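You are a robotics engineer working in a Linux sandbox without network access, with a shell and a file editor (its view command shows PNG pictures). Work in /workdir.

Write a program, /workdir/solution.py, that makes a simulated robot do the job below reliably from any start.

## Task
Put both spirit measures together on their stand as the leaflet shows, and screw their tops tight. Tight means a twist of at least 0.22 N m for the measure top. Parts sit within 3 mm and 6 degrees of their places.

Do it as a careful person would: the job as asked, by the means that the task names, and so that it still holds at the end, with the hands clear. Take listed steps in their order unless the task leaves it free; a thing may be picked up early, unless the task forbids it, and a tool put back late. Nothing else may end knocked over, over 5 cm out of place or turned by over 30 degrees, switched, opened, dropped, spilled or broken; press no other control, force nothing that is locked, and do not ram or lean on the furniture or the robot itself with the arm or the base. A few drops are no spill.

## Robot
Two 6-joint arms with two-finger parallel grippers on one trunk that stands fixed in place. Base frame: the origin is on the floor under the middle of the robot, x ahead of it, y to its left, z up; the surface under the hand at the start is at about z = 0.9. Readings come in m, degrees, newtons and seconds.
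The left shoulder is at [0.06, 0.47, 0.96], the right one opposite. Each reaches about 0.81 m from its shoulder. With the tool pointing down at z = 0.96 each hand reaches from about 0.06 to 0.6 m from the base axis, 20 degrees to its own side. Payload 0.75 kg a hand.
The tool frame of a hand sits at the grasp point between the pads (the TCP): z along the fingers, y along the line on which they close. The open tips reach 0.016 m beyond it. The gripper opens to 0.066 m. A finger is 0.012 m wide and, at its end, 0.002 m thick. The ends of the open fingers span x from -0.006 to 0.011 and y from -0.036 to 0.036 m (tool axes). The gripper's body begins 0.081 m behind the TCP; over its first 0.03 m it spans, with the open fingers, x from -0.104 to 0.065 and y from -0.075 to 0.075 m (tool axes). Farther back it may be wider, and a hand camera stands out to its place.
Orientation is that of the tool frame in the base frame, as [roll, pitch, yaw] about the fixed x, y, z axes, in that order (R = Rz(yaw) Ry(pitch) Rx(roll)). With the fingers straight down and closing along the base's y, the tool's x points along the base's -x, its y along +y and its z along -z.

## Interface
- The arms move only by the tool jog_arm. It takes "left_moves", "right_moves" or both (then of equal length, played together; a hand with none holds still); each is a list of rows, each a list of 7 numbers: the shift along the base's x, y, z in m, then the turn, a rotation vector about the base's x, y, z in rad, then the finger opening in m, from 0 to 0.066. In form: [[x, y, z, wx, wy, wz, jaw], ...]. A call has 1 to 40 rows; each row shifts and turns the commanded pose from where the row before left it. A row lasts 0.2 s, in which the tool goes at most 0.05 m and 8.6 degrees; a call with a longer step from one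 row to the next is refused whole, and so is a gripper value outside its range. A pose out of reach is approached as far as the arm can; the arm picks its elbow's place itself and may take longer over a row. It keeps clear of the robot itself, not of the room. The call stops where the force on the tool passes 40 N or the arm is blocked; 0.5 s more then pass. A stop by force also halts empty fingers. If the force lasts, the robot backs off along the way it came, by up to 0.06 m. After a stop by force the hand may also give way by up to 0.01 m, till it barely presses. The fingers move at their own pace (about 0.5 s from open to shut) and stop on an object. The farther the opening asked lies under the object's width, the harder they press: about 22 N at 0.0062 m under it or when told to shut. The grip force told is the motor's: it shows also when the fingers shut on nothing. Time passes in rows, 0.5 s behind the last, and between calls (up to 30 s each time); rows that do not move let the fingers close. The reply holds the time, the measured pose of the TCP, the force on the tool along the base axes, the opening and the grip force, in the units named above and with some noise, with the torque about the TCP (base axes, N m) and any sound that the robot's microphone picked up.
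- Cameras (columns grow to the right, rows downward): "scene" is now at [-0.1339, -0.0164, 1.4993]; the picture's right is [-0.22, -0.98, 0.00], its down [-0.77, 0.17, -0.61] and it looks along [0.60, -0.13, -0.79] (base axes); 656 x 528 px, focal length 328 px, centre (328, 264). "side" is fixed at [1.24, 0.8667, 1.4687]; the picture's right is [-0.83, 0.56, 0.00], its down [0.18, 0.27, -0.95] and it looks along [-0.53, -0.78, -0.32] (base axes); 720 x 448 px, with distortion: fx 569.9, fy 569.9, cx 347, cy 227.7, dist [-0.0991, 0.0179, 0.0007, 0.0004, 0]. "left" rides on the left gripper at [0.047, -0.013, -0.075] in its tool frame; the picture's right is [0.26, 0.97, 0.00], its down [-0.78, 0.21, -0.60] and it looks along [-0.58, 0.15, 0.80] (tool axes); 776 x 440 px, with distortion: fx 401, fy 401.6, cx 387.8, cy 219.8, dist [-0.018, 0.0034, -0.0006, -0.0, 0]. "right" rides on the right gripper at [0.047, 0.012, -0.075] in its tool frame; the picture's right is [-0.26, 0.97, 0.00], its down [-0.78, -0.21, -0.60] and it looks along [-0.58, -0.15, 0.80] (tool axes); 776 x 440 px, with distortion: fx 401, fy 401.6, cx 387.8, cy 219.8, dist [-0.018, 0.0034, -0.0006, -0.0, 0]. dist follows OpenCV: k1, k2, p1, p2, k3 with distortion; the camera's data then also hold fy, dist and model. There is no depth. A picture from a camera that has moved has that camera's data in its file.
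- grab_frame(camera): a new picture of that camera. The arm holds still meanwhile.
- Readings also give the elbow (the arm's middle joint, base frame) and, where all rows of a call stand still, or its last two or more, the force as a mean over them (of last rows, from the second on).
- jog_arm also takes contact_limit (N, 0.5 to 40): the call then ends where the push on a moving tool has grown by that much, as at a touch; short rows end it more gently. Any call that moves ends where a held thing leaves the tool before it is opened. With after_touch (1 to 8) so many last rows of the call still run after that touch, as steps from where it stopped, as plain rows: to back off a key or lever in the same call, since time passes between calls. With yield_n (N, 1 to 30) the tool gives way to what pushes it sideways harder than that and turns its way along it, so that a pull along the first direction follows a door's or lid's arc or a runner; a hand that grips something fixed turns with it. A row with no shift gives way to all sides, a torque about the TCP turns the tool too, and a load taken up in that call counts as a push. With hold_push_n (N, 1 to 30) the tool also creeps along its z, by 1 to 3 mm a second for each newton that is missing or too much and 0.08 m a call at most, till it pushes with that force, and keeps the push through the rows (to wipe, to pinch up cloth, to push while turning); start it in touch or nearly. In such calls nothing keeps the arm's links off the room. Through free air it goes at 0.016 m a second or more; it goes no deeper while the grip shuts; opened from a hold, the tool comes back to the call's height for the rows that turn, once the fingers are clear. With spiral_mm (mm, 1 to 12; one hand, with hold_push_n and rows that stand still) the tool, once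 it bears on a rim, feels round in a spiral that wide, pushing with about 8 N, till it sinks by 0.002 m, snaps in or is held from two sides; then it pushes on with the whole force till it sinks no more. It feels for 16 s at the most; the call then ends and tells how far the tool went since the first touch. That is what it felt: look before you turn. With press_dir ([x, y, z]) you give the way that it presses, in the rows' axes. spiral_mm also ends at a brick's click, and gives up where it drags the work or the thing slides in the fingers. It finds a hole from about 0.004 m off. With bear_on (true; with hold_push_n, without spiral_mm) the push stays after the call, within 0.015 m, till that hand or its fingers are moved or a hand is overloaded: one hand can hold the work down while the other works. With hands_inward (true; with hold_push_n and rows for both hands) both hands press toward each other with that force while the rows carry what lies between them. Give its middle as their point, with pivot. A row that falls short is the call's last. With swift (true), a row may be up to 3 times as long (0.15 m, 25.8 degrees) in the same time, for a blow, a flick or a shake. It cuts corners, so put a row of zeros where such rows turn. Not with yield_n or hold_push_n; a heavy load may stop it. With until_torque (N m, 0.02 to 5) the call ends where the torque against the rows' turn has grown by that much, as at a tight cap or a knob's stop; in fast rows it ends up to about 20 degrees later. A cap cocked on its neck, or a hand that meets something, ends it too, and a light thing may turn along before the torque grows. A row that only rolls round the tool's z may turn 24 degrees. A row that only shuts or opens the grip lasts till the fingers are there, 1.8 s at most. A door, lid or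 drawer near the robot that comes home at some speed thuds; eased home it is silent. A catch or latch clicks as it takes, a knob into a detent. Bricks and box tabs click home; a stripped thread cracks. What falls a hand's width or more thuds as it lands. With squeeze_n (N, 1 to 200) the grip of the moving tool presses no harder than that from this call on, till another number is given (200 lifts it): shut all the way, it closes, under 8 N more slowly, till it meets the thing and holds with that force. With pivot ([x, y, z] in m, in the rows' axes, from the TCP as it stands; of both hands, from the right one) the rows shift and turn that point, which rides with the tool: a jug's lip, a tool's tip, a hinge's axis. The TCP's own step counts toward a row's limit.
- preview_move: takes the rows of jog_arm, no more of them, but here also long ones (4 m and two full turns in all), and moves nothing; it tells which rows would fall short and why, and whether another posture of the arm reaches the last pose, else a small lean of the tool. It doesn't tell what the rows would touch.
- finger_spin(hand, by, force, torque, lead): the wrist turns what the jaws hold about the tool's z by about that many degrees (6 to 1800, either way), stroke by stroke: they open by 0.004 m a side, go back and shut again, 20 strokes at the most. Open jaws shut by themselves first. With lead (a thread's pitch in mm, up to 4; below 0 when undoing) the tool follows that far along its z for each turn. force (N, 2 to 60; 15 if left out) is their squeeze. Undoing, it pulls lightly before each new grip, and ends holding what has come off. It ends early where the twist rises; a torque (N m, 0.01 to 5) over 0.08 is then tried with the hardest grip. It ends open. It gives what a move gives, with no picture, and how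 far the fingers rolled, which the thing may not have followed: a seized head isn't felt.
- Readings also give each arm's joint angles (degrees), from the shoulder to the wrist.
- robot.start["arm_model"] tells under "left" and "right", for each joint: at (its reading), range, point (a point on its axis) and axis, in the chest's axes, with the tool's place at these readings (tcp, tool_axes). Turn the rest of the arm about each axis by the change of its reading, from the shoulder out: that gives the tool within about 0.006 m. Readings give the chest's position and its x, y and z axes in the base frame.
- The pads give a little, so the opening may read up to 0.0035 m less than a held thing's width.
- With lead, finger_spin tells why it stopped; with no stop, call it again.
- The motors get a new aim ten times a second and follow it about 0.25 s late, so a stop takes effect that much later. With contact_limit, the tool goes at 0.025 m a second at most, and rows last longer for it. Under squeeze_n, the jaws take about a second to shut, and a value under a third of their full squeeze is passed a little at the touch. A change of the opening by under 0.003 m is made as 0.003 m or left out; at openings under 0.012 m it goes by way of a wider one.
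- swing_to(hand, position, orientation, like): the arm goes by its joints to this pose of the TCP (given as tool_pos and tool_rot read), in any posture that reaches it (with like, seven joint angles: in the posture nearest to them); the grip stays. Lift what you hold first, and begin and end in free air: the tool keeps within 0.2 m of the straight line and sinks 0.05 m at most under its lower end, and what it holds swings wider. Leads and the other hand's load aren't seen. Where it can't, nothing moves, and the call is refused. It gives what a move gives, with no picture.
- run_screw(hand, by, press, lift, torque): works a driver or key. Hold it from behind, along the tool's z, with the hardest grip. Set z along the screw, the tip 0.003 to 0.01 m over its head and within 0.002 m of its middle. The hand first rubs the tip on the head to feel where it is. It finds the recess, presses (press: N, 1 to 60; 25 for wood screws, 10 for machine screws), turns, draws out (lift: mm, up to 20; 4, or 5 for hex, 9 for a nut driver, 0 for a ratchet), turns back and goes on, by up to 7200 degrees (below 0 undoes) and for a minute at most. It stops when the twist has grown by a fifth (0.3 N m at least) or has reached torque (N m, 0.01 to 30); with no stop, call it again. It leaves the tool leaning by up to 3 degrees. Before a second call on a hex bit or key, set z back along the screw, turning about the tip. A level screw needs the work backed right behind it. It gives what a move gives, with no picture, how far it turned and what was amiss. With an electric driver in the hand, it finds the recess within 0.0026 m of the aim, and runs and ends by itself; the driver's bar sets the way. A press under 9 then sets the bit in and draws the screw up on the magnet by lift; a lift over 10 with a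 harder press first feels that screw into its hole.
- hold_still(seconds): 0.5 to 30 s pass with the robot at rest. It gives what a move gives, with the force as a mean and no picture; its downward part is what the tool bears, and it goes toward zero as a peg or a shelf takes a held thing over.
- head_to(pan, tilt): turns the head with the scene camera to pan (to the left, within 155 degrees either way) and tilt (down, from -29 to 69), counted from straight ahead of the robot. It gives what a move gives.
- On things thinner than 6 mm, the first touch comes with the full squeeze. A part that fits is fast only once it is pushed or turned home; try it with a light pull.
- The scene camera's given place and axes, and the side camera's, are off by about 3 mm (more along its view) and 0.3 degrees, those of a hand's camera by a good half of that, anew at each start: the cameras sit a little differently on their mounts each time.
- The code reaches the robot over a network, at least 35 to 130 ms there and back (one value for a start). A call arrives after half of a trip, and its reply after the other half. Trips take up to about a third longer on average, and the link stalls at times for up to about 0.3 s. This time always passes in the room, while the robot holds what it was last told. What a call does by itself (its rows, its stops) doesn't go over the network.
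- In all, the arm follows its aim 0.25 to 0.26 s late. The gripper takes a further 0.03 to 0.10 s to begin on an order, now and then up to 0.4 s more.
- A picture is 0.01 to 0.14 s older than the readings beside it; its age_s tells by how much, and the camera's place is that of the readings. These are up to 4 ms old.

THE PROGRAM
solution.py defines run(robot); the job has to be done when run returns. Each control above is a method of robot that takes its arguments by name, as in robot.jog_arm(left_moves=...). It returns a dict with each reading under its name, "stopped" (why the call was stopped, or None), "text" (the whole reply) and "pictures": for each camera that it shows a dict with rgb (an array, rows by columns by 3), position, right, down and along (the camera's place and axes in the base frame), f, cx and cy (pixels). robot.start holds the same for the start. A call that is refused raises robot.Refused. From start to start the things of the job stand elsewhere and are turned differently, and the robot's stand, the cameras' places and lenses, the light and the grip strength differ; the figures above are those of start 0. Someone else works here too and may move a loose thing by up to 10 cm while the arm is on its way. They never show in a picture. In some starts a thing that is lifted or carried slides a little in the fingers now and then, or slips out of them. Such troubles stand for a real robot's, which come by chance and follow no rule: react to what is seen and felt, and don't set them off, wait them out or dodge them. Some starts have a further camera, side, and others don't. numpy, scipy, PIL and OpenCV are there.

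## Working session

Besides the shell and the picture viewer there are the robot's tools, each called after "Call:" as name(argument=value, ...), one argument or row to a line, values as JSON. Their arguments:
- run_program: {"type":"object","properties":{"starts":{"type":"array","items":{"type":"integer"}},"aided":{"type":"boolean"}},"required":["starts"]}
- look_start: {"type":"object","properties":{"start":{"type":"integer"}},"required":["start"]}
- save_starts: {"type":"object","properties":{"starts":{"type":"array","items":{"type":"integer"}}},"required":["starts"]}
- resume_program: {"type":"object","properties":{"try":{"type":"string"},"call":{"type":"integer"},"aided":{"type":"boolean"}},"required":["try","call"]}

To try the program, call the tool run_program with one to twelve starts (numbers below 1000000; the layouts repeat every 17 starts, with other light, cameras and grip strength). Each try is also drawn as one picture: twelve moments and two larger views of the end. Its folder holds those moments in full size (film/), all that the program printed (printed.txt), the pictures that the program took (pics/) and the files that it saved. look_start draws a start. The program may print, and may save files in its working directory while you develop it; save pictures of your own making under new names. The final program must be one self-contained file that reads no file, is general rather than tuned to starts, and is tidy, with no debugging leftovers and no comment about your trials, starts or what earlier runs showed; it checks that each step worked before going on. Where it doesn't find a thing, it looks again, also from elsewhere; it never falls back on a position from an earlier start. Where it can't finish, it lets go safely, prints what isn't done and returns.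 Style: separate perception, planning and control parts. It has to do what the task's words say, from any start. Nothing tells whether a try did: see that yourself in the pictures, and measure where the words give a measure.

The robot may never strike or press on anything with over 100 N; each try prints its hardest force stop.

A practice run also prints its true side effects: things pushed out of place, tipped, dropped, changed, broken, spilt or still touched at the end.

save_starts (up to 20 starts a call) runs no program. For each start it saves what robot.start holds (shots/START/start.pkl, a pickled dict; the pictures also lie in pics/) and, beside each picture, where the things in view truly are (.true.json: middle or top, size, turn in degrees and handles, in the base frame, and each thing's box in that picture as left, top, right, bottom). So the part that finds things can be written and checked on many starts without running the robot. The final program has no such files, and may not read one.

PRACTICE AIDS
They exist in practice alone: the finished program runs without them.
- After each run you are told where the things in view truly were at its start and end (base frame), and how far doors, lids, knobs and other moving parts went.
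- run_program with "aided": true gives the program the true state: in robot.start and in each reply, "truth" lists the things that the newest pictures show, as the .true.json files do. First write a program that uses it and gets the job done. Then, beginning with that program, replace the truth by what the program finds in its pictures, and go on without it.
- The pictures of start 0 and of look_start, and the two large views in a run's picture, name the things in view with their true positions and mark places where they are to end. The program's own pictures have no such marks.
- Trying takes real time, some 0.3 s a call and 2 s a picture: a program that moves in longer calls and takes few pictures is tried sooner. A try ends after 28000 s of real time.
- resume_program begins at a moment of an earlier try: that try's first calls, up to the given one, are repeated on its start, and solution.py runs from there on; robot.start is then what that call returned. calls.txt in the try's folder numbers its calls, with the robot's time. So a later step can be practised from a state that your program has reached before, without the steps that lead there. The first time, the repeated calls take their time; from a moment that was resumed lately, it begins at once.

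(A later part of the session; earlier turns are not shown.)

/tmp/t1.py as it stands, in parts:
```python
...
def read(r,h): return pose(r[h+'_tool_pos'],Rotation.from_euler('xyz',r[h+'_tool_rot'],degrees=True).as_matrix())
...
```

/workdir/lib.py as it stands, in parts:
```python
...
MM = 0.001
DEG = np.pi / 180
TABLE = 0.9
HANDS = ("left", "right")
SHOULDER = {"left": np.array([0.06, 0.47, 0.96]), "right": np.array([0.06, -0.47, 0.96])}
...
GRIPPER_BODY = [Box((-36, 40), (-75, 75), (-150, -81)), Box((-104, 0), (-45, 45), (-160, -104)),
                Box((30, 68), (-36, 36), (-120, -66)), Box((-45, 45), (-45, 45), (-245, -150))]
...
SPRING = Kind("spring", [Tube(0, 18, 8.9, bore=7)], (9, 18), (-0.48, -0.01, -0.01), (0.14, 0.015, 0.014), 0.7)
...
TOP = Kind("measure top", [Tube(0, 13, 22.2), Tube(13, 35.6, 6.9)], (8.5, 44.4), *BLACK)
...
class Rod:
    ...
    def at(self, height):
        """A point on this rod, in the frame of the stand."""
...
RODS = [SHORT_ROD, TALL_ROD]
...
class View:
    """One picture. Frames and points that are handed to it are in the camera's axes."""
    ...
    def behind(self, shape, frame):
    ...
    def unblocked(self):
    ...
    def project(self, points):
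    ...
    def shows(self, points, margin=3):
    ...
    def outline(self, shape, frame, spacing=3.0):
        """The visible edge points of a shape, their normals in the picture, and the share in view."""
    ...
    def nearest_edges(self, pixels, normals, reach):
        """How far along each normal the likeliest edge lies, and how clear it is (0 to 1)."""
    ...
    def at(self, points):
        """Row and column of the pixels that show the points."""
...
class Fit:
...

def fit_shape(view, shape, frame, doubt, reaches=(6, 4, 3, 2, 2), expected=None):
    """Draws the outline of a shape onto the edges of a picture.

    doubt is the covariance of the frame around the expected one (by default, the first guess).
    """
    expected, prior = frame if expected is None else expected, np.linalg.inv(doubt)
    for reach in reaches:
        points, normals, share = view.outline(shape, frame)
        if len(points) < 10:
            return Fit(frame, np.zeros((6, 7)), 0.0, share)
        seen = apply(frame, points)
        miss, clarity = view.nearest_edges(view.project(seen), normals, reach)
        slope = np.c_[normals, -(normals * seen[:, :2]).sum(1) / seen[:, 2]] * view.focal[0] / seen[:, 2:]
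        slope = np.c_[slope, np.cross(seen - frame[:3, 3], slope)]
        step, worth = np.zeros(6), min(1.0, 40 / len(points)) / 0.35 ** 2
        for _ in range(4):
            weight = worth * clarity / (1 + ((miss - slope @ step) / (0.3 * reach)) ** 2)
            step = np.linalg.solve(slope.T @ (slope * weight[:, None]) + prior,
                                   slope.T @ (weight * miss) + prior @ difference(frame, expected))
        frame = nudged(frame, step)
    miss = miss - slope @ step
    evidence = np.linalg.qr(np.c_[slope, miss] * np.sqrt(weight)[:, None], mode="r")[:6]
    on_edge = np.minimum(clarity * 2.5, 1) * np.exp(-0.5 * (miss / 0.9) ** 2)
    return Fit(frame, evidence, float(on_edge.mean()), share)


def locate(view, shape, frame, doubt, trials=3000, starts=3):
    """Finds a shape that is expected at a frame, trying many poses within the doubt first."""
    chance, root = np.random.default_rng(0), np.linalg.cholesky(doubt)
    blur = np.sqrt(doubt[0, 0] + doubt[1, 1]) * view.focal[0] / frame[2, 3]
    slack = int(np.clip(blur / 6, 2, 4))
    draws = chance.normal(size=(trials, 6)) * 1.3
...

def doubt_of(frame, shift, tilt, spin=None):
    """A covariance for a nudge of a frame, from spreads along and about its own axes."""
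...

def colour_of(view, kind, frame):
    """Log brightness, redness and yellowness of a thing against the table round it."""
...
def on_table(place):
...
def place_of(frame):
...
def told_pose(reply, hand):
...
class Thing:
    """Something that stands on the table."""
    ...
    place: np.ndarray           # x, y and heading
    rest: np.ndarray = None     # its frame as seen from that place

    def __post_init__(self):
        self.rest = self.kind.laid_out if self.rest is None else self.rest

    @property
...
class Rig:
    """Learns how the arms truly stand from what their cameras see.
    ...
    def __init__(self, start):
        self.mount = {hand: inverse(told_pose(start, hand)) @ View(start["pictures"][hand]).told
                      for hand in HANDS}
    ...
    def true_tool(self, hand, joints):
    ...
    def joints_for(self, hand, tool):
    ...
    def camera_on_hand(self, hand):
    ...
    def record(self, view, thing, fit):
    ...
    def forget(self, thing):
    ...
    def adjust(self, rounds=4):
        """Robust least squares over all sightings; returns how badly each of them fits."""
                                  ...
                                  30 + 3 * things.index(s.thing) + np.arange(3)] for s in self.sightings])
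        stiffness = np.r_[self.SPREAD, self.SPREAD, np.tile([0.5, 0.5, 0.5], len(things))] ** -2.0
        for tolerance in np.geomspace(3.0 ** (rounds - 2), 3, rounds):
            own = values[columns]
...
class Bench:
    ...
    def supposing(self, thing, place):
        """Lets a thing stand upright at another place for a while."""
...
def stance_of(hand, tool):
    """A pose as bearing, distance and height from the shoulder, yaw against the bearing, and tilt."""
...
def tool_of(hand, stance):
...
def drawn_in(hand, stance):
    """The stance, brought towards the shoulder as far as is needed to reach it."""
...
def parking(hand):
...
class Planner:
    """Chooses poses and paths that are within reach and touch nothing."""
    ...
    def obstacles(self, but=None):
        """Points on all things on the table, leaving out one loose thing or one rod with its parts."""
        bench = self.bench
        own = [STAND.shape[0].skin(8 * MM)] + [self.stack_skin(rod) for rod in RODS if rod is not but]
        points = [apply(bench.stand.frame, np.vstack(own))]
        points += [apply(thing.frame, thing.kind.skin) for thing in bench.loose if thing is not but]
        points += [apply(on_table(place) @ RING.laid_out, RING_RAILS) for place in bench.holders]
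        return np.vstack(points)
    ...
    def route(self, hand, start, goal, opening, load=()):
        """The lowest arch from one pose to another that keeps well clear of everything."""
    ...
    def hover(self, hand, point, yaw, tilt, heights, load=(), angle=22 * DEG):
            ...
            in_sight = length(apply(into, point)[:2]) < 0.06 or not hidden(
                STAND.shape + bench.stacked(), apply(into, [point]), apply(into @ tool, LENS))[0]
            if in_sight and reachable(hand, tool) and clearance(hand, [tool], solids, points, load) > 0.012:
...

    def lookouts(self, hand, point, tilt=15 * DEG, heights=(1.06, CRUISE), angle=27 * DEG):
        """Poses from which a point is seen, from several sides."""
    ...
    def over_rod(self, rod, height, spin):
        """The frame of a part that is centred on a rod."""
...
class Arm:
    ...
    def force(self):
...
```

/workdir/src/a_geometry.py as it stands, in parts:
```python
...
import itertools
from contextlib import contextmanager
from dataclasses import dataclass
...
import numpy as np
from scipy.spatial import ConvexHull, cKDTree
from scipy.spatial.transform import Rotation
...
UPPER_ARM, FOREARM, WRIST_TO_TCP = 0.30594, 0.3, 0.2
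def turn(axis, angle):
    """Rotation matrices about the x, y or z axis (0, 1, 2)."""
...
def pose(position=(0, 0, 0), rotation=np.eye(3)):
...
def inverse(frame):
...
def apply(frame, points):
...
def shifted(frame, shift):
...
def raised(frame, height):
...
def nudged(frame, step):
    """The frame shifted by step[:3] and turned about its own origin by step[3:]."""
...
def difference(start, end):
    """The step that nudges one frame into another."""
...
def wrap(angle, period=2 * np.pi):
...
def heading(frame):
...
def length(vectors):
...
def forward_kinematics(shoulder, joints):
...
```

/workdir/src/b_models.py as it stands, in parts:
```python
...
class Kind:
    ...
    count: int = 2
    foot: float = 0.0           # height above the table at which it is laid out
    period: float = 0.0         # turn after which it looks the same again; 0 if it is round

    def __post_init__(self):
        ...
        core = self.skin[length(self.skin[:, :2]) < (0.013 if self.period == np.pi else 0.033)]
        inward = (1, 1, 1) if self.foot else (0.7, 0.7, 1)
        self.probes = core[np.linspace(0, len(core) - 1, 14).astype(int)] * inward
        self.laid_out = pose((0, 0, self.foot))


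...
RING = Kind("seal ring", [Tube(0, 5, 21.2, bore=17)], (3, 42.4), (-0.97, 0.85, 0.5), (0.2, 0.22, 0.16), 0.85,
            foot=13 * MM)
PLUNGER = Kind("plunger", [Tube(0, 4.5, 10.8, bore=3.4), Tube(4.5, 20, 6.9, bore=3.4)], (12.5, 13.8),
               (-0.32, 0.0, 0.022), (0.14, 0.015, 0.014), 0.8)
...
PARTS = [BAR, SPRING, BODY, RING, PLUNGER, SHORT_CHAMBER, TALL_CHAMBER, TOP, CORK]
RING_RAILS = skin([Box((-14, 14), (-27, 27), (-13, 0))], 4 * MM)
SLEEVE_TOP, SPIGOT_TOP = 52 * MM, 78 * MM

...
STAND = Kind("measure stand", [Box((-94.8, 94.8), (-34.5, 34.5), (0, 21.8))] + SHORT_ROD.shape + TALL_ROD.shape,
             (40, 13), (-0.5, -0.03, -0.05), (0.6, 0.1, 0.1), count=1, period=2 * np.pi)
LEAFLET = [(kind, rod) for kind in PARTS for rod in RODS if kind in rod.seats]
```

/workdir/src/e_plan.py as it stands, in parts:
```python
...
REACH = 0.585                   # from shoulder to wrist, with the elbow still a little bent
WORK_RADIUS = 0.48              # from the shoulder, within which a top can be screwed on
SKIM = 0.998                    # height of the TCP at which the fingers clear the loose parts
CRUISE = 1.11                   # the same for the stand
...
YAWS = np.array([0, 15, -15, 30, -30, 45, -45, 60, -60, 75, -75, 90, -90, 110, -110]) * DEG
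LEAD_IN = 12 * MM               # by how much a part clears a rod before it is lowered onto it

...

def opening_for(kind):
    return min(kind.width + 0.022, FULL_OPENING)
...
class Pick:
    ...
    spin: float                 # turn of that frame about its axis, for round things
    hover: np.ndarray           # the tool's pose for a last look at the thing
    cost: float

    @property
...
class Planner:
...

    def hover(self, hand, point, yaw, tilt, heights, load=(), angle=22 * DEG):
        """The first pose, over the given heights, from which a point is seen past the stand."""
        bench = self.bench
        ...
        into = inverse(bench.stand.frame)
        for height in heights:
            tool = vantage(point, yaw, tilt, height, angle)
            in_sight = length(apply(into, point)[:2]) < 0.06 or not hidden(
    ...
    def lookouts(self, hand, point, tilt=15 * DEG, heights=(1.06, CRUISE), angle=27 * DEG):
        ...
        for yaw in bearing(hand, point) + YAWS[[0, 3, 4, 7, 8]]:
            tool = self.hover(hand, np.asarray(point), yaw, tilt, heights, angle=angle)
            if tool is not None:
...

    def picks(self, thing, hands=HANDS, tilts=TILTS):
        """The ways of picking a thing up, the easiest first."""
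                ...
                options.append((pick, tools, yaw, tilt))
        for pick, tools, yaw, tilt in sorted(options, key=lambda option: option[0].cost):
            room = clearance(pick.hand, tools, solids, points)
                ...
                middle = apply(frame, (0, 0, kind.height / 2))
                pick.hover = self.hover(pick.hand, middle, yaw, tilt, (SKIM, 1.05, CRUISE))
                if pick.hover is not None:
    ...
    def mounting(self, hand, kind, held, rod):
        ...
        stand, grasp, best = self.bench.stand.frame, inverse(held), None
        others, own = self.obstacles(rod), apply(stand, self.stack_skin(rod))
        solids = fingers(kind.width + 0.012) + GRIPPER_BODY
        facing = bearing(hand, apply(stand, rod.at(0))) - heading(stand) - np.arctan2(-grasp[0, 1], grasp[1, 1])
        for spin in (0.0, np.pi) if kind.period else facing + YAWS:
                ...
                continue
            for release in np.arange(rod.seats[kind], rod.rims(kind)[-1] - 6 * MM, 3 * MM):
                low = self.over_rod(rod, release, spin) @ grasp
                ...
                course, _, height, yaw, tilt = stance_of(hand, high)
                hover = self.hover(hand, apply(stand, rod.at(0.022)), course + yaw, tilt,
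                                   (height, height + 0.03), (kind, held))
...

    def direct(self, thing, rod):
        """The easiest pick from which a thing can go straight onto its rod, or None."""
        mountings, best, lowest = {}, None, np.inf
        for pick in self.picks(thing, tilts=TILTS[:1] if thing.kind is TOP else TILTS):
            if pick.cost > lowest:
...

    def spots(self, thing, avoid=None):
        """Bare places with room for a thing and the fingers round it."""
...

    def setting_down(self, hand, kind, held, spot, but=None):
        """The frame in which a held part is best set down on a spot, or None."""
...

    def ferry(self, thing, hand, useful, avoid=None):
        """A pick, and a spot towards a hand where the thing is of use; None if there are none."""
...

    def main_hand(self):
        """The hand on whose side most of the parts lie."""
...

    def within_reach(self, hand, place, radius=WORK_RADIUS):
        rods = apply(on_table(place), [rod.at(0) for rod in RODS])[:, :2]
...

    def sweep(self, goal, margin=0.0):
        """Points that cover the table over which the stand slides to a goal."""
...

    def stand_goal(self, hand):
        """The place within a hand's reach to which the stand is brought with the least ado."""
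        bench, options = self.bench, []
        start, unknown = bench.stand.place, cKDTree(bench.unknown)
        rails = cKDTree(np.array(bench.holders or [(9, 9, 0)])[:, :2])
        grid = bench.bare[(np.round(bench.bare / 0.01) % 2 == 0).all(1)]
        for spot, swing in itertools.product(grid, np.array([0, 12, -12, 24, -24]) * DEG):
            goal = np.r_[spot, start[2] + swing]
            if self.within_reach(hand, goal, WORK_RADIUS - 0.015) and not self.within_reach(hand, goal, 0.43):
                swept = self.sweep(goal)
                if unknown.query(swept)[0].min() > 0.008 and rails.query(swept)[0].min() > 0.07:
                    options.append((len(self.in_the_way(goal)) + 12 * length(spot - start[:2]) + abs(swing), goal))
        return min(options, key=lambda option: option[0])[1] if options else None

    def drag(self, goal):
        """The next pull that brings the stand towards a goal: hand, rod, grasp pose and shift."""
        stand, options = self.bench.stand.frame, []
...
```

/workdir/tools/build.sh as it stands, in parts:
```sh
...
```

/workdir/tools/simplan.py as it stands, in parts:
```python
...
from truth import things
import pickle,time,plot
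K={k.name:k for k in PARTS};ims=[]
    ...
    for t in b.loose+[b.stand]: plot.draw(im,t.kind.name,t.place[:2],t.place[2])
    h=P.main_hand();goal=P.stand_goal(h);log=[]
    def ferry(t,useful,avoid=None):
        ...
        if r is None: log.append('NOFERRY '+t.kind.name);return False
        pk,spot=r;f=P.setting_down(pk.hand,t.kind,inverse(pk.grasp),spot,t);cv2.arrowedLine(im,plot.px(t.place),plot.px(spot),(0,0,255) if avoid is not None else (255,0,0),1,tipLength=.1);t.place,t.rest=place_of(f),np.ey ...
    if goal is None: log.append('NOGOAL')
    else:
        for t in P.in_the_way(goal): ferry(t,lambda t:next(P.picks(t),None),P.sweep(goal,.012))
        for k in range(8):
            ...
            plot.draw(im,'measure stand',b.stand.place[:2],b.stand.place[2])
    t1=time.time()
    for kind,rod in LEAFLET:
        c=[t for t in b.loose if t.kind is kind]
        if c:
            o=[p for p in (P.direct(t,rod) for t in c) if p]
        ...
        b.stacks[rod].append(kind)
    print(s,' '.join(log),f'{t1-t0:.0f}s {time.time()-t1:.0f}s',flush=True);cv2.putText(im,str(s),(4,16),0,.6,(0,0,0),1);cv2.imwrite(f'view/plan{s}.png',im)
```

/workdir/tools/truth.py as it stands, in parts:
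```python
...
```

```bash
cd /workdir; python3 - <<'E'
def sub(f,a,b):
    s=open(f).read();assert a in s,(f,a);open(f,'w').write(s.replace(a,b))
f='/workdir/src/e_plan.py'
sub(f,'''        others, own = self.obstacles(rod), apply(stand, self.stack_skin(rod))
''','''        others, own = self.obstacles(rod), apply(stand, self.stack_skin(rod))
        others = others[others[:, 2] > TABLE + 0.023]
''')
s=open(f).read();a=s.index('    def spots(');b=s.index('    def setting_down(')
s=s[:a]+'''    def spots(self, thing, hand, avoid):
        """Bare places with room for a thing, well spread; those that are roomy and near a hand first."""
        bench, spots = self.bench, []
        taken = np.vstack([self.obstacles(thing)[:, :2], *avoid])
        room = cKDTree(taken).query(bench.bare)[0] - thing.kind.width / 2
        fits = (room > 0.022) & (cKDTree(bench.unknown).query(bench.bare)[0] > thing.kind.radius + 0.005)
        far = np.maximum(length(bench.bare - SHOULDER[hand][:2]), 0.42)
        cost = 3 * far + length(bench.bare - thing.place[:2]) - 5 * np.minimum(room, 0.05)
        for spot in bench.bare[fits][np.argsort(cost[fits])]:
            if all(length(spot - other) > 0.025 for other in spots):
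                spots.append(spot)
        return spots

'''+s[b:]
a=s.index('    def ferry(');b=s.index('    def main_hand(')
s=s[:a]+'''    def ferry(self, thing, hand, useful, avoid=()):
        """A pick, and a spot towards a hand where the thing is of use; None if there are none."""
        picks = {}
        for pick in self.picks(thing):
            picks.setdefault((pick.hand, round(pick.grasp[2, 2], 2)), pick)
        tried = 0
        for spot in self.spots(thing, hand, avoid):
            for pick in picks.values():
                frame = self.setting_down(pick.hand, thing.kind, inverse(pick.grasp), spot, thing)
                if frame is not None:
                    with self.bench.supposing(thing, place_of(frame)):
                        if useful(thing):
                            return pick, spot
                    tried += 1
                    break
            if tried > 25:
                break
        return None

'''+s[b:]
open(f,'w').write(s)
f='tools/simplan.py'
sub(f,'avoid=None','avoid=()');sub(f,'avoid is not None','len(avoid)')
sub(f,'lambda t:next(P.picks(t),None),P.sweep(goal,.012))','lambda t:t not in P.in_the_way(goal) and next(P.picks(t),None),[P.sweep(goal,.01)])')
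E
sh tools/build.sh; cat > tools/allplan.sh <<'E'
export OMP_NUM_THREADS=1; cd /workdir; (timeout 500 python3 tools/simplan.py 0 1 2 3 4 5 6 7 > /tmp/a.txt 2>&1 &  timeout 500 python3 tools/simplan.py 8 9 10 11 12 13 14 15 16 > /tmp/b.txt 2>&1; wait); cat /tmp/a.txt /tmp/b.txt
python3 tools/mont.py $(for i in $(seq 0 16); do echo view/plan$i.png; done) -c 3
E
sh tools/allplan.sh
```

```text
0 NOFERRY spring fr fr Dr Dr R0^9 R35 R10 R30 R10 R10 R10 R10 R10 fl R10 fl R10 R10 R0 R0 R10 R10 2s 4s
1 fr fr fr Dl Dl Dl R20^3 fl R30 fl R10 fl R30 R10 R10 R10 R10 fl R10 fl R10 fl R10 R10 R0 R0 R20 R20 2s 10s
2 fr Dl Dr fl R20^3 fl R30 R10 fl R30 R10 R10 R10 R10 fl R10 fl R10 R35 R10 R0 R0 R10 R10 1s 8s
3 NOGOAL L35 NOFERRY push bar FAIL L35 NOFERRY spring FAIL NOFERRY valve body FAIL NOFERRY valve body FAIL fr L35 NOFERRY seal ring FAIL L35 NOFERRY plunger FAIL L35 NOFERRY tall chamber FAIL NOFERRY measure top FAIL NOFERRY measure top FAIL fr L35 NOFERRY cork collar FAIL 0s 162s
4 fr fr Dl Dl R20^3 fr R30 fl R10 fl R30 R10 R10 R10 R10 R35 fl R10 fl R10 R10 R0 R0 R10 R10 2s 9s
5 fr fr Dr Dr R10^6 R30 R10 fl R30 R10 R10 R10 R10 fl R10 fl R10 fl R10 R10 R0 R10 R10 2s 6s
6 fr Dl Dr Dr R10^6 fl R30 fl R0 fl R30 R10 R10 R10 R10 fl R10 fl R10 R10 R0 R0 R10 R20 1s 9s
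7 fr fr Dr Dl R10^6 L35 fl R30 R10 R10 R10 R10 L35 fl R10 L35 R10 R0 R0 R10 R10 1s 5s
8 fr fr fr Dl Dr R20^3 NOFERRY push bar FAIL R30 fl R30 R10 R10 R10 R10 R10 fl R10 fl R10 R10 R0 R0 R10 R30 2s 13s
9 fr fr fr Dl Dl R10^6 R30 fl R10 fl R30 R10 R10 R10 R10 R20 fl R10 fl R10 R10 R0 R0 R10 R10 2s 7s
10 fr fr Dr Dl R20^3 fl R30 L35 fl R30 R10 R10 R10 R10 R10 R30 L35 R10 R0 R0 R20 R0 2s 4s
11 fr fr fr fr Dr Dl R10^6 fr R30 R10 fl R35 R10 R10 R10 R10 R10 fl R10 L35 R10 R0 R0 R10 R10 3s 7s
12 fr fr Dr Dr Dl R0^9 R30 fl R10 fl R30 R10 R10 R10 R10 R30 fl R10 fl R10 R10 R0 R10 R10 2s 7s
13 fr fr fr Dl Dl Dr R10^6 fl R30 fl R0 fl R35 R10 R10 R10 R10 fl R10 fl R10 R10 R10 R0 R10 R10 2s 10s
14 fr fr Dr Dl R10^6 R30 L30 fl R30 R10 R10 R10 R20 L30 fl R0 L35 R10 R0 R10 R10 1s 5s
15 fr fr fr fr fr fr Dl Dr Dr Dr R20^3 NOFERRY push bar FAIL fl R10 fl R30 R10 R10 R10 R10 R20 fl R10 fl R10 R10 R0 R10 R10 4s 13s
16 fr fr Dl Dr R10^6 fl R30 R10 R30 R10 R10 R10 R10 fl R10 fl R10 fl R10 R10 R0 R10 R20 1s 6s
```

View /workdir/view/m.png

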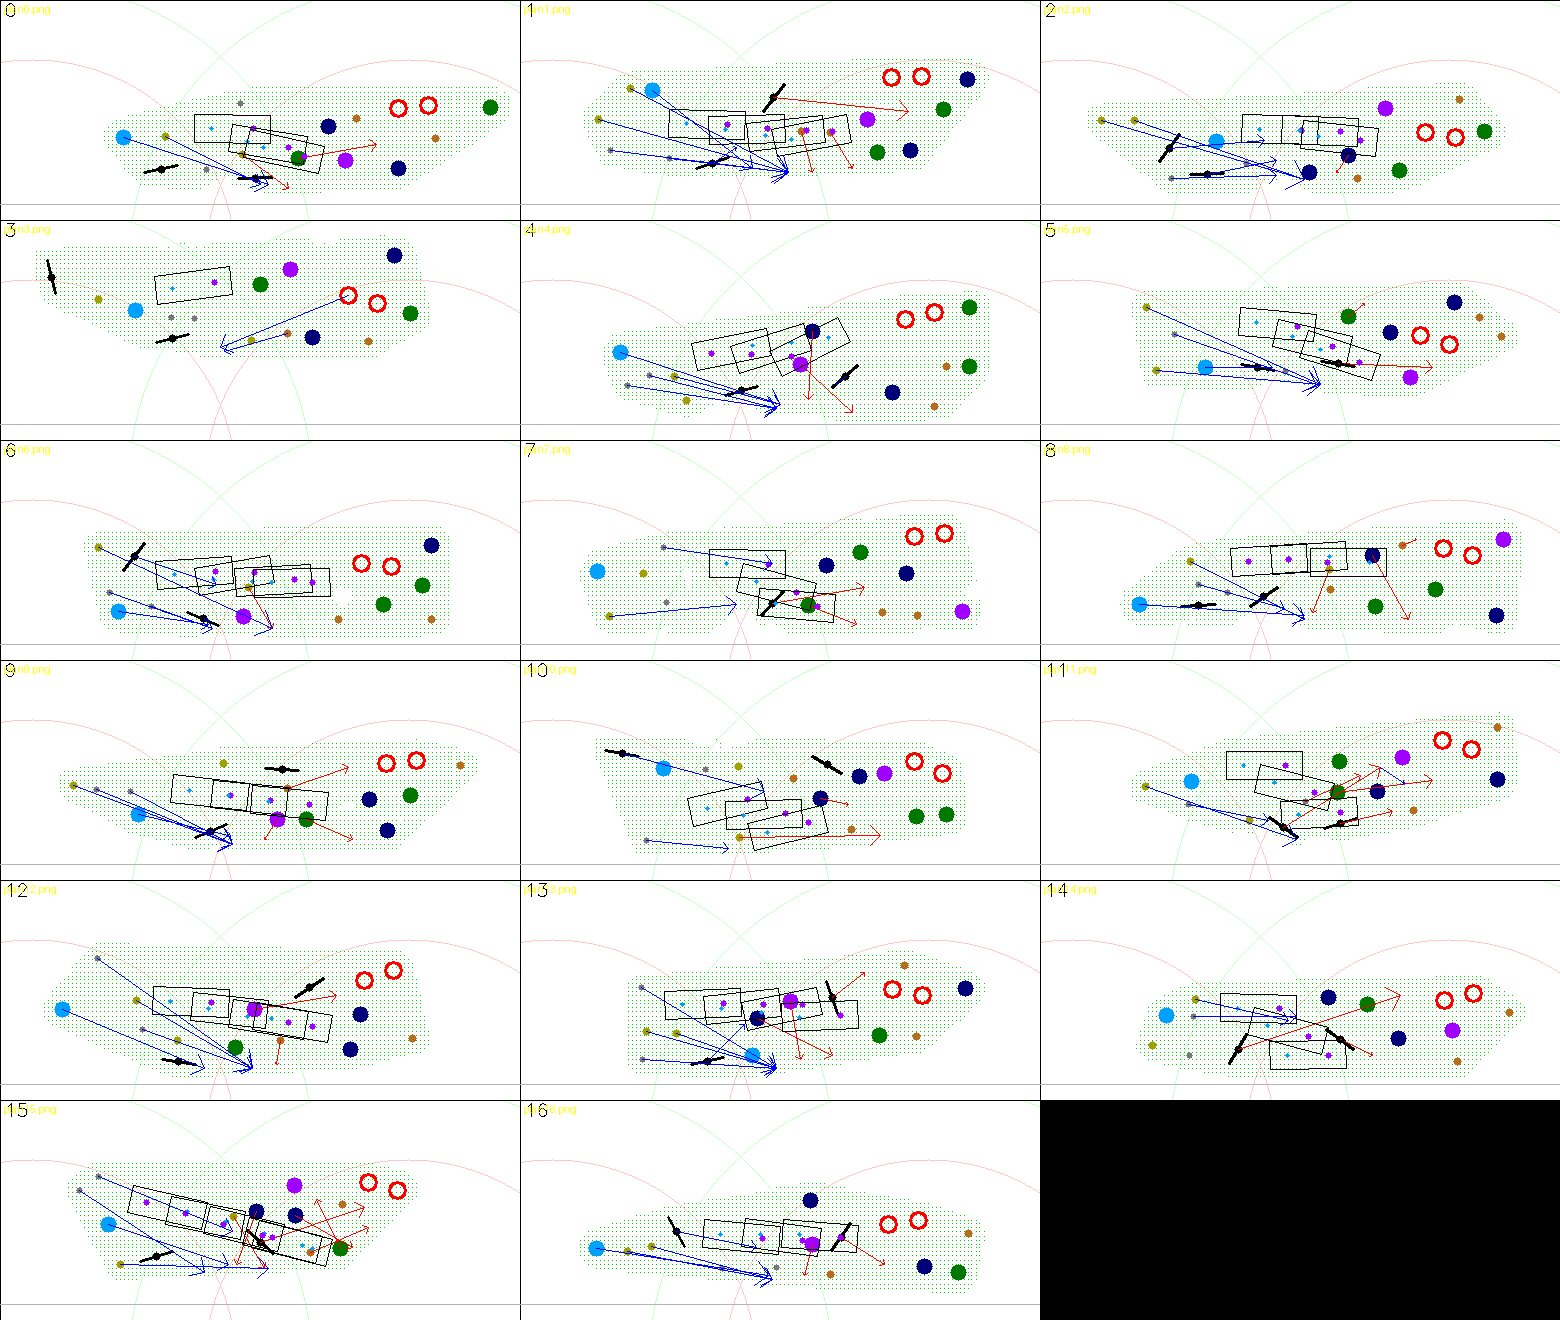

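```bash
cd /workdir; python3 - <<'E'
def sub(f,a,b):
    s=open(f).read();assert a in s,(f,a);open(f,'w').write(s.replace(a,b))
f='/workdir/src/e_plan.py'
sub(f,'''WORK_RADIUS = 0.48              # from the shoulder, within which a top can be screwed on
''','')
sub(f,'''LEAD_IN =''','''TWISTS = np.array([0, 18, -18, 36, -36]) * DEG     # of the fingers against a bar's wings or a ring's rails
LEAD_IN =''')
s=open(f).read();a=s.index('    def picks(');b=s.index('        for pick, tools, yaw, tilt in sorted')
s=s[:a]+'''    def picks(self, thing, tilts=TILTS):
        """The ways of picking a thing up, the easiest first."""
        kind, frame = thing.kind, thing.frame
        points, options = self.obstacles(thing), []
        solids = fingers(opening_for(kind)) + GRIPPER_BODY
        for hand, tilt in itertools.product(HANDS, tilts):
            if kind.period:
                turns = itertools.product((0, np.pi), TWISTS)
            elif thing.rest[2, 3] > 0:
                turns = [(side + twist + np.pi / 2, 0.0) for side in (0, np.pi) for twist in TWISTS[:3]]
            else:
                turns = [(bearing(hand, frame[:3, 3]) + offset - heading(frame), 0.0) for offset in YAWS]
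            for spin, twist in turns:
                pick = Pick(hand, thing, grasp_of(kind, tilt, twist), spin)
                tool = pick.frame @ pick.grasp
                tools = np.array(between(tool, raised(tool, kind.height + LEAD_IN), 0.03))
                if reachable(hand, tools).all():
                    pick.cost = strain(hand, tool) + abs(tilt - 12 * DEG)
                    options.append((pick, tools, heading(pick.frame) + twist, tilt))
'''+s[b:]
open(f,'w').write(s)
sub(f,'''    hover: np.ndarray           # the tool's pose for a last look at the thing
    cost: float
''','''    hover: np.ndarray = None    # the tool's pose for a last look at the thing
    cost: float = 0.0
''')
sub(f,'''    def hover(self, hand, point, yaw, tilt, heights, load=(), angle=22 * DEG):
        """The first pose, over the given heights, from which a point is seen past the stand."""''','''    def hover(self, hand, point, yaws, tilt, heights, load=(), angle=22 * DEG):
        """The first pose, over the given yaws and heights, from which a point is seen past the stand."""''')
sub(f,'''        for height in heights:
            tool = vantage(''','''        for yaw, height in itertools.product(yaws, heights):
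            tool = vantage(''')
sub(f,'self.hover(hand, np.asarray(point), yaw, tilt,','self.hover(hand, np.asarray(point), [yaw], tilt,')
sub(f,'self.hover(pick.hand, middle, yaw, tilt, (SKIM, 1.05, CRUISE))','self.hover(pick.hand, middle, (yaw, bearing(pick.hand, middle)), tilt, (SKIM, 1.05, CRUISE))')
sub(f,'apply(stand, rod.at(0.022)), course + yaw, tilt,','apply(stand, rod.at(0.022)), (course + yaw, course), tilt,')
sub(f,'''            for release in np.arange(rod.seats[kind], rod.rims(kind)[-1] - 6 * MM, 3 * MM):''','''            for release in rod.seats[kind] + np.arange(0, 10 if kind is SPRING else 7, 3) * MM:''')
s=open(f).read();a=s.index('    def within_reach(');b=s.index('    def sweep(')
s=s[:a]+'''    def within_reach(self, hand, place, margin=0.0):
        """Whether a hand could screw the tops onto a stand at this place."""
        tips = apply(on_table(place), [rod.at(rod.tip + LEAD_IN) for rod in RODS])
        tools = pose(tips, turn(2, bearing(hand, place))) @ grasp_of(TOP, 0.0)
        return reachable(hand, tools, REACH - margin).all()

'''+s[b:]
a=s.index('    def stand_goal(');b=s.index('    def drag(')
s=s[:a]+'''    def stand_goal(self, hand):
        """The place within a hand's reach to which the stand is brought with the least ado."""
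        bench, options = self.bench, []
        start, unknown = bench.stand.place, cKDTree(bench.unknown)
        other_shoulder = SHOULDER[hand][:2] * (1, -1)
        for spot, swing in itertools.product(bench.bare[::3], np.array([0, 12, -12, 24, -24]) * DEG):
            goal = np.r_[spot, start[2] + swing]
            if self.within_reach(hand, goal, 0.01) and not self.within_reach(hand, goal, 0.05):
                swept = self.sweep(goal)
                strays = (unknown.query(swept)[0] < 0.008).sum()
                strays += sum((length(swept - place[:2]) < 0.055).sum() for place in bench.holders)
                options.append((3 * strays + len(self.in_the_way(goal)) + abs(swing)
                                + 10 * length(spot - start[:2]) + 10 * length(spot - other_shoulder), goal))
        return min(options, key=lambda option: option[0])[1] if options else None

'''+s[b:]
open(f,'w').write(s)
sub('tools/simplan.py',"    h=P.main_hand()","    if 'SEED' in os.environ: rng=np.random.default_rng(int(os.environ['SEED'])+s);b.stand.place[2]+=np.pi*rng.integers(2)\n    h=P.main_hand()")
sub('tools/simplan.py',"import pickle,","import os,pickle,")
E
sh tools/build.sh; sh tools/allplan.sh; SEED=100 sh tools/allplan.sh | grep -E 'NO|FAIL'
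```

```text
0 NOFERRY spring fr fr Dr Dr L35 R30 R10 R30 R10 R10 R10 R10 R10 fl R10 L35 R10 R0 R0 R20 R10 4s 4s
1 fr fr fr Dr Dr Dl R10^6 R30 fl R10 fl R30 R10 R10 R10 R10 fl R10 fl R10 fl R10 R10 R0 R0 R20 R10 3s 8s
2 Dl fr R10^6 fl R30 R10 fl R30 R10 R20 R10 R10 fl R10 fl R10 R35 R10 R0 R0 R20 R20 1s 8s
3 fr fl fr fr fr fr Dl Dr Dr Dr fl R10^6 fl R30 R10 R30 R10 R20 R10 R10 R10 fl R10 fl R20 R30 R0 R0 R20 R0 5s 6s
4 fr fr fr Dr Dl R20^3 R30 fl R20 L35 R10 R10 R10 R10 R35 L35 fl R10 R20 R0 R0 R10 R20 4s 6s
5 fr Dr Dr R10^6 fr R30 R10 fl R30 R10 R10 R10 R10 fl R10 fl R10 fl R10 R10 R0 R10 R10 2s 10s
6 fr Dr Dr R10^6 fl R30 L35 fl R30 R10 R10 R10 R10 fl R10 L35 R20 R0 R0 R20 R10 2s 7s
7 fr fr Dr Dl R10^6 L35 fl R35 R10 R10 R10 R10 L35 fl R20 L35 R10 R0 R0 R20 R10 3s 5s
8 fr fr fr Dr Dl R20^3 L35 R30 L35 R10 R10 R10 R10 R10 L35 fl R10 R20 R0 R0 R10 R20 4s 4s
9 fr fr fr Dr Dl R10^6 R30 L30 fl R30 R10 R10 R10 R10 L30 fl R10 L30 R10 R0 R0 R20 R0 4s 5s
10 fr fr Dr Dl R10^6 fl R30 L30 R35 R10 R10 R10 R10 R10 R30 L30 R10 R0 R0 R20 R0 3s 3s
11 fr fr fr Dr Dr R10^6 R30 R10 fl R30 R10 R10 R10 R10 R10 fl R10 fl R10 R10 R0 R0 R10 R10 4s 5s
12 fr fr fr Dr Dl L35 R30 L35 fl R30 R20 R10 R10 R10 L35 fl R10 L35 R10 R0 R20 R10 4s 5s
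13 fl fr fr Dr Dr Dl R10^6 R30 L35 fl R30 R10 R10 R10 R10 R10 fl R10 R10 R10 R0 R10 R10 4s 5s
14 fr fr Dr Dl R10^6 R30 L20 fl R30 R10 R10 R10 R10 L20 fl R10 L30 R10 R0 R10 R10 2s 6s
15 fr fr fr fr fr Dl Dl Dr R20^3 NOFERRY push bar FAIL fl R10 fl R30 R10 R20 R10 R10 R10 fl R10 fl R10 R20 R0 R10 R20 5s 16s
16 fr fr Dl Dr R10^6 fl R30 R10 R30 R20 R10 R10 R10 fl R10 fl R10 fl R10 R10 R0 R20 R10 2s 8s
0 NOFERRY spring fr fr Dr Dr R20^3 NOFERRY push bar FAIL R10 R30 R10 R10 R10 R10 R20 fl R10 fl R10 R20 R0 R0 R10 R20 4s 15s
3 fr fl fl fr fr fr Dl Dr Dr Dr fl R10^6 NOFERRY push bar FAIL R10 R30 R10 R20 R10 R10 R10 fl R10 fl R10 R30 R0 R0 R10 R20 5s 9s
6 fr Dl Dr Dr R20^3 NOFERRY push bar FAIL fl R0 fl R30 R10 R10 R10 R10 fl R10 fl R10 R20 R0 R0 R10 R20 2s 16s
9 fr fr fr Dr Dl R10^6 NOFERRY push bar FAIL fl R10 fl R30 R10 R10 R10 R10 R30 fl R10 fl R10 R20 R0 R0 R10 R20 4s 18s
```

```bash
cd /workdir; python3 - <<'E'
def sub(f,a,b):
    s=open(f).read();assert a in s,(f,a);open(f,'w').write(s.replace(a,b))
f='/workdir/src/e_plan.py'
sub(f,'''    def direct(self, thing, rod):''','''    def mounters(self, kind, rod):
        """The hands that could put a part of this kind on a rod."""
        grasps = [grasp_of(kind, tilt, twist) for tilt in tilts_for(kind) for twist in TWISTS[:5 if kind.period else 1]]
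        return [hand for hand in HANDS if any(self.mounting(hand, kind, inverse(grasp), rod) for grasp in grasps)]

    def direct(self, thing, rod):''')
sub(f,'self.picks(thing, tilts=TILTS[:1] if thing.kind is TOP else TILTS)','self.picks(thing, tilts_for(thing.kind))')
sub(f,'''def opening_for(kind):''','''def tilts_for(kind):
    return TILTS[:1] if kind is TOP else TILTS


def opening_for(kind):''')
sub('src/b_models.py','(40, 13), (-0.5','(44, 13), (-0.5')
f='tools/simplan.py'
s=open(f).read();a=s.index('    t1=time.time()');b=s.index("    print(s,")
s=s[:a]+'''    t1=time.time()
    for kind,rod in LEAFLET:
        if kind not in b.stacks[rod] and not mount(kind,rod): b.stacks[rod].append(kind);log.append('FAIL')
'''+s[b:]
s=s.replace("goal=P.stand_goal(h);","").replace("def ferry(t,useful,avoid=()):","def ferry(t,useful,avoid=(),h=h):").replace("    if goal is None:",'''    def mount(kind,rod):
        c=[t for t in b.loose if t.kind is kind]
        if c:
            o=[p for p in (P.direct(t,rod) for t in c) if p]
            if not o:
                hs=P.mounters(kind,rod)
                if hs and ferry(min(c,key=lambda t:length(t.place[:2]-b.stand.place[:2])),lambda t:P.direct(t,rod),h=h if h in hs else hs[0]): o=[p for p in (P.direct(t,rod) for t in c) if p]
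            if not o: log.append('-');return False
            p=min(o,key=lambda p:p.cost);m=P.mounting(p.hand,kind,inverse(p.grasp),rod);b.loose.remove(p.thing);log.append(f'{p.hand[0].upper()}{np.arccos(-p.grasp[2,2])/DEG:.0f}'+(f'^{(m.release-rod.seats[kind])/MM:.0f}' if m.release>rod.seats[kind] else ''))
        b.stacks[rod].append(kind);return True
    mount(BAR,max(RODS,key=lambda r:length(apply(b.stand.frame,r.at(0))-SHOULDER[h])));goal=P.stand_goal(h)
    if goal is None:''')
open(f,'w').write(s)
E
sh tools/build.sh; SEED=100 sh tools/allplan.sh; SEED=200 sh tools/allplan.sh | grep -E 'NO|FAIL'
```

```text
0 L30 NOFERRY spring fr fr Dr Dr R20^3 R10 R30 R10 R10 R10 R10 R20 fl R10 fl R10 R20 R0 R0 R10 R20 4s 4s
1 L20^3 fr fr fr Dr Dl Dr R30 L35 fl R30 R10 R10 R10 R10 L35 fl R10 L35 R10 R0 R0 R20 R10 4s 5s
2 L30 Dl fl R30 R10 fl R30 R10 R20 R10 R10 fl R10 fl R10 R35 R10 R0 R0 R20 R20 2s 7s
3 L35 fr fl fl fr fr fr Dl Dr Dr Dr fl R10^6 R10 R30 R10 R20 R10 R10 R10 fl R10 fl R10 R30 R0 R0 R10 R20 5s 5s
4 L20^3 fr Dr Dl R30 L30 fl R30 R10 R10 R10 R10 L30 fl R20 L30 R10 R0 R0 R20 R10 3s 5s
5 L30 fr Dr Dr fr R30 R10 fl R30 R10 R10 R10 R10 fl R10 fl R10 fl R10 R10 R0 R10 R10 3s 9s
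6 L30 fr fr Dr Dl fl R20^3 fl R20 L35 R10 R10 R10 R10 L35 fl R10 R20 R0 R0 R10 R20 3s 5s
7 L30 fr Dr Dl L35 fl R35 R10 R10 R10 R10 L35 fl R20 L35 R10 R0 R0 R20 R10 3s 4s
8 L30 fr fr fr Dr Dl R20^3 R30 L35 R10 R10 R10 R10 R10 L35 fl R10 R20 R0 R0 R10 R20 4s 4s
9 L30 fr fr fr Dr Dl R10^6 fl R10 L35 R10 R10 R10 R10 R30 L35 fl R10 R10 R0 R0 R10 R10 4s 4s
10 L30 fr fr Dr Dl R20^3 R35 L35 R10 R10 R10 R10 R10 R30 fl R10 R20 R0 R0 R10 R10 4s 4s
11 L30 fr fr fr Dr Dl R30 R10 fl R30 R10 R10 R10 R10 R10 fl R10 L35 R10 R0 R0 R10 R10 4s 4s
12 L20^3 fr fr fr Dr Dl R30 L35 fl R30 R20 R10 R10 R10 L35 fl R10 L35 R10 R0 R20 R10 5s 5s
13 L20^3 fl fr fr fr Dr Dl Dr fr R30 L30 fl R30 R10 R10 R10 R10 R20 fl R10 R10 R10 R0 R20 R10 6s 6s
14 L20^3 fr Dr Dl R30 L20 fl R30 R10 R10 R10 R10 L20 fl R10 L30 R10 R0 R10 R10 2s 5s
15 L20^3 fr fr fr fr fr Dl Dl Dr R30 L35 fl R30 R20 R10 R10 R10 R10 fl R10 L35 R10 R0 R20 R10 5s 5s
16 L20^3 fr fr Dl Dr R30 R10 R30 R20 R10 R10 R10 fl R10 fl R10 fl R10 R10 R0 R20 R10 3s 6s
0 L30 NOFERRY spring fr fr Dr Dr R30 R10 R30 R10 R10 R10 R10 R10 fl R10 L35 R10 R0 R0 R20 R10 4s 4s
```

```bash
cd /workdir; python3 - <<'E'
def sub(f,a,b):
    s=open(f).read();assert a in s,(f,a);open(f,'w').write(s.replace(a,b))
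f='src/c_vision.py'
s=open(f).read();a=s.index('def fit_shape(');b=s.index('def locate(')
s=s[:a]+'''def fit_shape(view, shape, frame, doubt, reaches=(6, 4, 3, 2, 2), expected=None):
    """Draws the outline of a shape onto the edges of a picture.

    doubt is the covariance of the frame around the expected one (by default, the first guess).
    The outline may also swell or shrink a little, since no model has quite the true size.
    """
    expected = frame if expected is None else expected
    for reach in reaches:
        points, normals, share = view.outline(shape, frame)
        if len(points) < 10:
            return Fit(frame, np.zeros((6, 7)), 0.0, share)
        seen = apply(frame, points)
        miss, clarity = view.nearest_edges(view.project(seen), normals, reach)
        slope = np.c_[normals, -(normals * seen[:, :2]).sum(1) / seen[:, 2]] * view.focal[0] / seen[:, 2:]
        spokes = seen - seen.mean(0)
        swell = (slope * spokes).sum(1) * 0.2 * MM / length(spokes).mean()
        slope = np.c_[swell, slope, np.cross(seen - frame[:3, 3], slope)]
        prior, pull = block_diag(1, np.linalg.inv(doubt)), np.r_[0, difference(frame, expected)]
        step, worth = np.zeros(7), min(1.0, 40 / len(points)) / 0.35 ** 2
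        for _ in range(4):
            weight = worth * clarity / (1 + ((miss - slope @ step) / (0.3 * reach)) ** 2)
            step = np.linalg.solve(slope.T @ (slope * weight[:, None]) + prior,
                                   slope.T @ (weight * miss) + prior @ pull)
        frame = nudged(frame, step[1:])
    equations = np.c_[slope, miss - slope[:, 1:] @ step[1:]] * np.sqrt(weight)[:, None]
    evidence = np.linalg.qr(np.vstack([np.eye(1, 8), equations]), mode="r")[1:7, 1:]
    on_edge = np.minimum(clarity * 2.5, 1) * np.exp(-0.5 * ((miss - slope @ step) / 0.9) ** 2)
    return Fit(frame, evidence, float(on_edge.mean()), share)


'''+s[b:]
a=s.index('def colour_of(')
s=s[:a]+'''def tint_of(view, kind, frame):
    """The middling tint of the part of a thing that is in view, or None."""
    points = apply(frame, kind.skin[~hidden(kind.shape, kind.skin, inverse(frame)[:3, 3])])
    points = points[view.shows(points)]
    return np.median(view.tints[view.at(points)], 0) if len(points) > 3 else None


def colour_match(view, thing, frame):
    """From 0 to 1: how well a thing on the table has its colour, against the table round it."""
    kind, angle = thing.kind, np.linspace(0, 2 * np.pi, 24, endpoint=False)
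    around = np.vstack([np.c_[np.cos(angle) * r, np.sin(angle) * r, 0 * angle]
                        for r in kind.radius + np.array([0.012, 0.025, 0.04])])
    around = apply(frame @ inverse(thing.rest), around)
    own, around = tint_of(view, kind, frame), view.tints[view.at(around[view.shows(around)])]
    if own is None or len(around) < 4:
        return 0.0
    table = np.median(around[around[:, 0] >= np.median(around[:, 0])], 0)
    off = length((own - table - kind.colour) / kind.spread)
    return float(np.exp(-0.5 * max(off - 1.5, 0) ** 2))


def merit_of(view, thing, fit):
    """About 1 where such a thing truly is, by its outline and its colour."""
    return fit.support / thing.kind.contrast * colour_match(view, thing, fit.frame)


def likely_places(view, into, kind, rest, low, high):
    """Places on the table where the picture has the colour of a kind, grouped into small cells."""
    step, probes = 2.5 * MM if kind is not STAND else 5 * MM, apply(rest, kind.probes)
    places = np.stack(np.meshgrid(np.arange(low[0], high[0], step), np.arange(low[1], high[1], step),
                                  [TABLE]), -1).reshape(-1, 3)
    seen = apply(into, places + probes.mean(0))
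    pixels, farthest = view.project(seen), 0.55 if view.hand else 1.3
    places = places[((pixels > 0) & (pixels < view.size)).all(1) & (length(seen) < farthest)]
    alike = length((view.tints - kind.colour) / kind.spread) < 2.6
    places = places[alike[view.at(apply(into, places[:, None] + probes))].mean(1) > 0.3]
    places = places[view.shows(apply(into, places + probes.mean(0)))]
    cells, members = np.unique(np.floor(places[:, :2] / 0.05), axis=0, return_inverse=True)
    return [places[members.ravel() == k] * (1, 1, 0) for k in range(len(cells))]


def search_table(view, camera, kind, rest, low, high, keep=5):
    """Looks for things of a kind within a rectangle of the table: (merit, thing), the best first."""
    into, guesses = inverse(camera), []
    oriented = Thing(kind, np.zeros(3), rest).oriented
    for places in likely_places(view, into, kind, rest, low, high):
        middle = places.mean(0)
        steps = np.c_[(places - middle) @ into[:3, :3].T, 0 * places]
        for yaw in np.arange(0, np.pi if kind.period else 2 * np.pi, 10 * DEG) if oriented else [0.0]:
            scores = view.scores(kind.shape, into @ on_table(middle + (0, 0, yaw)) @ rest, steps)
            guesses.append((scores.max(), Thing(kind, places[scores.argmax()] + (0, 0, yaw), rest)))
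    finds = []
    for score, thing in sorted(guesses, key=lambda guess: -guess[0]):
        if score < 0.2 or len(finds) >= keep:
            break
        frame = into @ thing.frame
        if all(thing.distance(other.place) > 0.015 for _, other in finds) and colour_match(view, thing, frame) > 0.05:
            doubt = doubt_of(into, (0.01, 0.01, 0.003), 0.7 * DEG, 10 * DEG if oriented else 0.01 * DEG)
            fit = fit_shape(view, kind.shape, frame, doubt, (4, 3, 2, 2))
            thing.place = place_of(camera @ fit.frame @ inverse(rest))
            finds.append((merit_of(view, thing, fit), thing))
    return sorted(finds, key=lambda find: -find[0])


'''
open(f,'w').write(s)
sub('src/a_geometry.py','from scipy.spatial import Conv','from scipy.linalg import block_diag\nfrom scipy.spatial import Conv')
f='src/d_world.py'
sub(f,'''    rest: np.ndarray = None     # its frame as seen from that place

    def __post_init__(self):
        self.rest = self.kind.laid_out if self.rest is None else self.rest
''','''    rest: np.ndarray            # its frame as seen from that place

    @property
    def oriented(self):
        """Whether its heading shows."""
        return bool(self.kind.period) or abs(self.rest[2, 2]) < 0.99

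    @property
    def on_rails(self):
        return self.rest is ON_RAILS

    def distance(self, point):
        return length(self.place[:2] - point[:2])
''')
sub(f,'''        stiffness = np.r_[self.SPREAD, self.SPREAD, np.tile([0.5, 0.5, 0.5], len(things))] ** -2.0
''','''        freedom = [(0.1, 0.1, 0.2 if thing and thing.oriented else 1e-6) for thing in things]
        stiffness = np.concatenate([self.SPREAD, self.SPREAD] + freedom) ** -2.0
''')
f='src/b_models.py'
sub(f,'''    foot: float = 0.0           # height above the table at which it is laid out
''','')
sub(f,'''        inward = (1, 1, 1) if self.foot else (0.7, 0.7, 1)
''','''        inward = (0.7, 0.7, 1) if self.height > 0.01 else 1
''')
sub(f,'''        self.laid_out = pose((0, 0, self.foot))
''','')
sub(f,''', 0.85,
            foot=13 * MM)''',', 0.85)')
sub(f,'''RING_RAILS = skin([Box((-14, 14), (-27, 27), (-13, 0))], 4 * MM)
''','''UPRIGHT, ON_RAILS = pose(), pose((0, 0, 13 * MM))      # how parts rest; the rings are laid out on rails
RAILS = skin([Box((-14, 14), (-27, 27), (0, 13))], 4 * MM)
''')
f='src/e_plan.py'
sub(f,'apply(on_table(place) @ RING.laid_out, RING_RAILS)','apply(on_table(place), RAILS)')
sub(f,'''            elif thing.rest[2, 3] > 0:
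                turns = [(side + twist + np.pi / 2, 0.0) for side in (0, np.pi) for twist in TWISTS[:3]]
''','''            elif thing.on_rails:
                along = min(self.bench.holders, key=thing.distance)[2] + np.pi / 2 - heading(frame)
                turns = [(along + side + twist, 0.0) for side in (0, np.pi) for twist in TWISTS[:3]]
''')
s=open(f).read();a=s.index('    def lookouts(');b=s.index('    def picks(')
s=s[:a]+'''    def lookouts(self, hand, point, angle=27 * DEG):
        """Poses from which a point and its surroundings are seen, from several sides."""
        for yaw in bearing(hand, point) + YAWS[[0, 3, 4, 7, 8]]:
            tool = self.hover(hand, np.asarray(point), [yaw], 20 * DEG, [CRUISE], angle=angle)
            if tool is not None:
                yield tool

    def first_looks(self, hand):
        """Poses from which a hand sees the stand (the first two) and its own side of the table."""
        side, stand = np.sign(SHOULDER[hand][1]), self.bench.stand.place
        looks = [(stand[:2] - back * np.array([np.cos(yaw), np.sin(yaw)]), yaw, tilt) for yaw, back, tilt in
                 ((-50 * DEG * side, 0.13, 15 * DEG), (-5 * DEG * side, 0.12, 10 * DEG))]
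        looks += [((stand[0] - back, y * side), 0.0, 15 * DEG)
                  for back, y in ((0.22, 0.17), (0.06, 0.2), (0.06, 0.5), (0.22, 0.5))]
        tools = [pose((*spot, CRUISE), pointing(yaw, tilt)) for spot, yaw, tilt in looks]
        return [tool_of(hand, drawn_in(hand, stance_of(hand, tool))) for tool in tools]

'''+s[b:]
a=s.index('    def main_hand(')
s=s[:a]+'''    def far_rod(self, hand):
        return max(RODS, key=lambda rod: length(apply(self.bench.stand.frame, rod.at(0)) - SHOULDER[hand]))

'''+s[a:]
s=s.replace('''        bench = self.bench
        own = [''','''        bench = self.bench
        if bench.stand is None:
            return np.zeros((0, 3))
        own = [''')
open(f,'w').write(s)
E
cat > src/d_world2.py <<'E'
class Bench:
    """What is known about the table: the stand, the parts on its rods, and the loose parts."""

    def __init__(self, rig):
        self.rig = rig
        self.stand = None
        self.loose = []
        self.stacks = {rod: [] for rod in RODS}
        self.holders = []       # places of the rails on which the seal rings are laid out
        self.bare = None        # points where the table may be used
        self.unknown = None     # points where it may not

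    @contextmanager
    def supposing(self, thing, place):
        """Lets a thing stand upright at another place for a while."""
        before = thing.place, thing.rest
        thing.place, thing.rest = place, UPRIGHT
        try:
            yield
        finally:
            thing.place, thing.rest = before

    def seen_from(self, view, frame):
        return inverse(self.rig.camera(view)) @ frame

    def assembly(self):
        """The shape of the stand with the parts on its rods."""
        return STAND.shape + [solid for rod in RODS for kind in self.stacks[rod]
                              for solid in moved(kind.shape, rod.at(rod.seats[kind]))]

    def behind_stand(self, view):
        """The view, with the stand and its parts counted among what blocks it."""
        return view.behind(self.assembly(), self.seen_from(view, self.stand.frame))

    def of_kind(self, kind):
        return [thing for thing in self.loose if thing.kind is kind]

    def missing(self, kind):
        return kind.count - len(self.of_kind(kind)) - sum(kind in stack for stack in self.stacks.values())

    # ---- the stand

    def find_stand(self, view):
        """Searches the table for the stand; one that was known keeps facing the same way."""
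        finds = search_table(view, self.rig.camera(view), STAND, UPRIGHT, (0.2, -0.4), (0.75, 0.4), keep=3)
        if not finds or finds[0][0] < (0.45 if self.stand else 0.7):
            return False
        place = finds[0][1].place
        if self.stand:
            place[2] = self.stand.place[2] + wrap(place[2] - self.stand.place[2], np.pi)
        self.stand = Thing(STAND, place, UPRIGHT)
        return True

    def learn_fingers(self, view):
        """Sights the hand's own fingers, which tells how the camera sits on it."""
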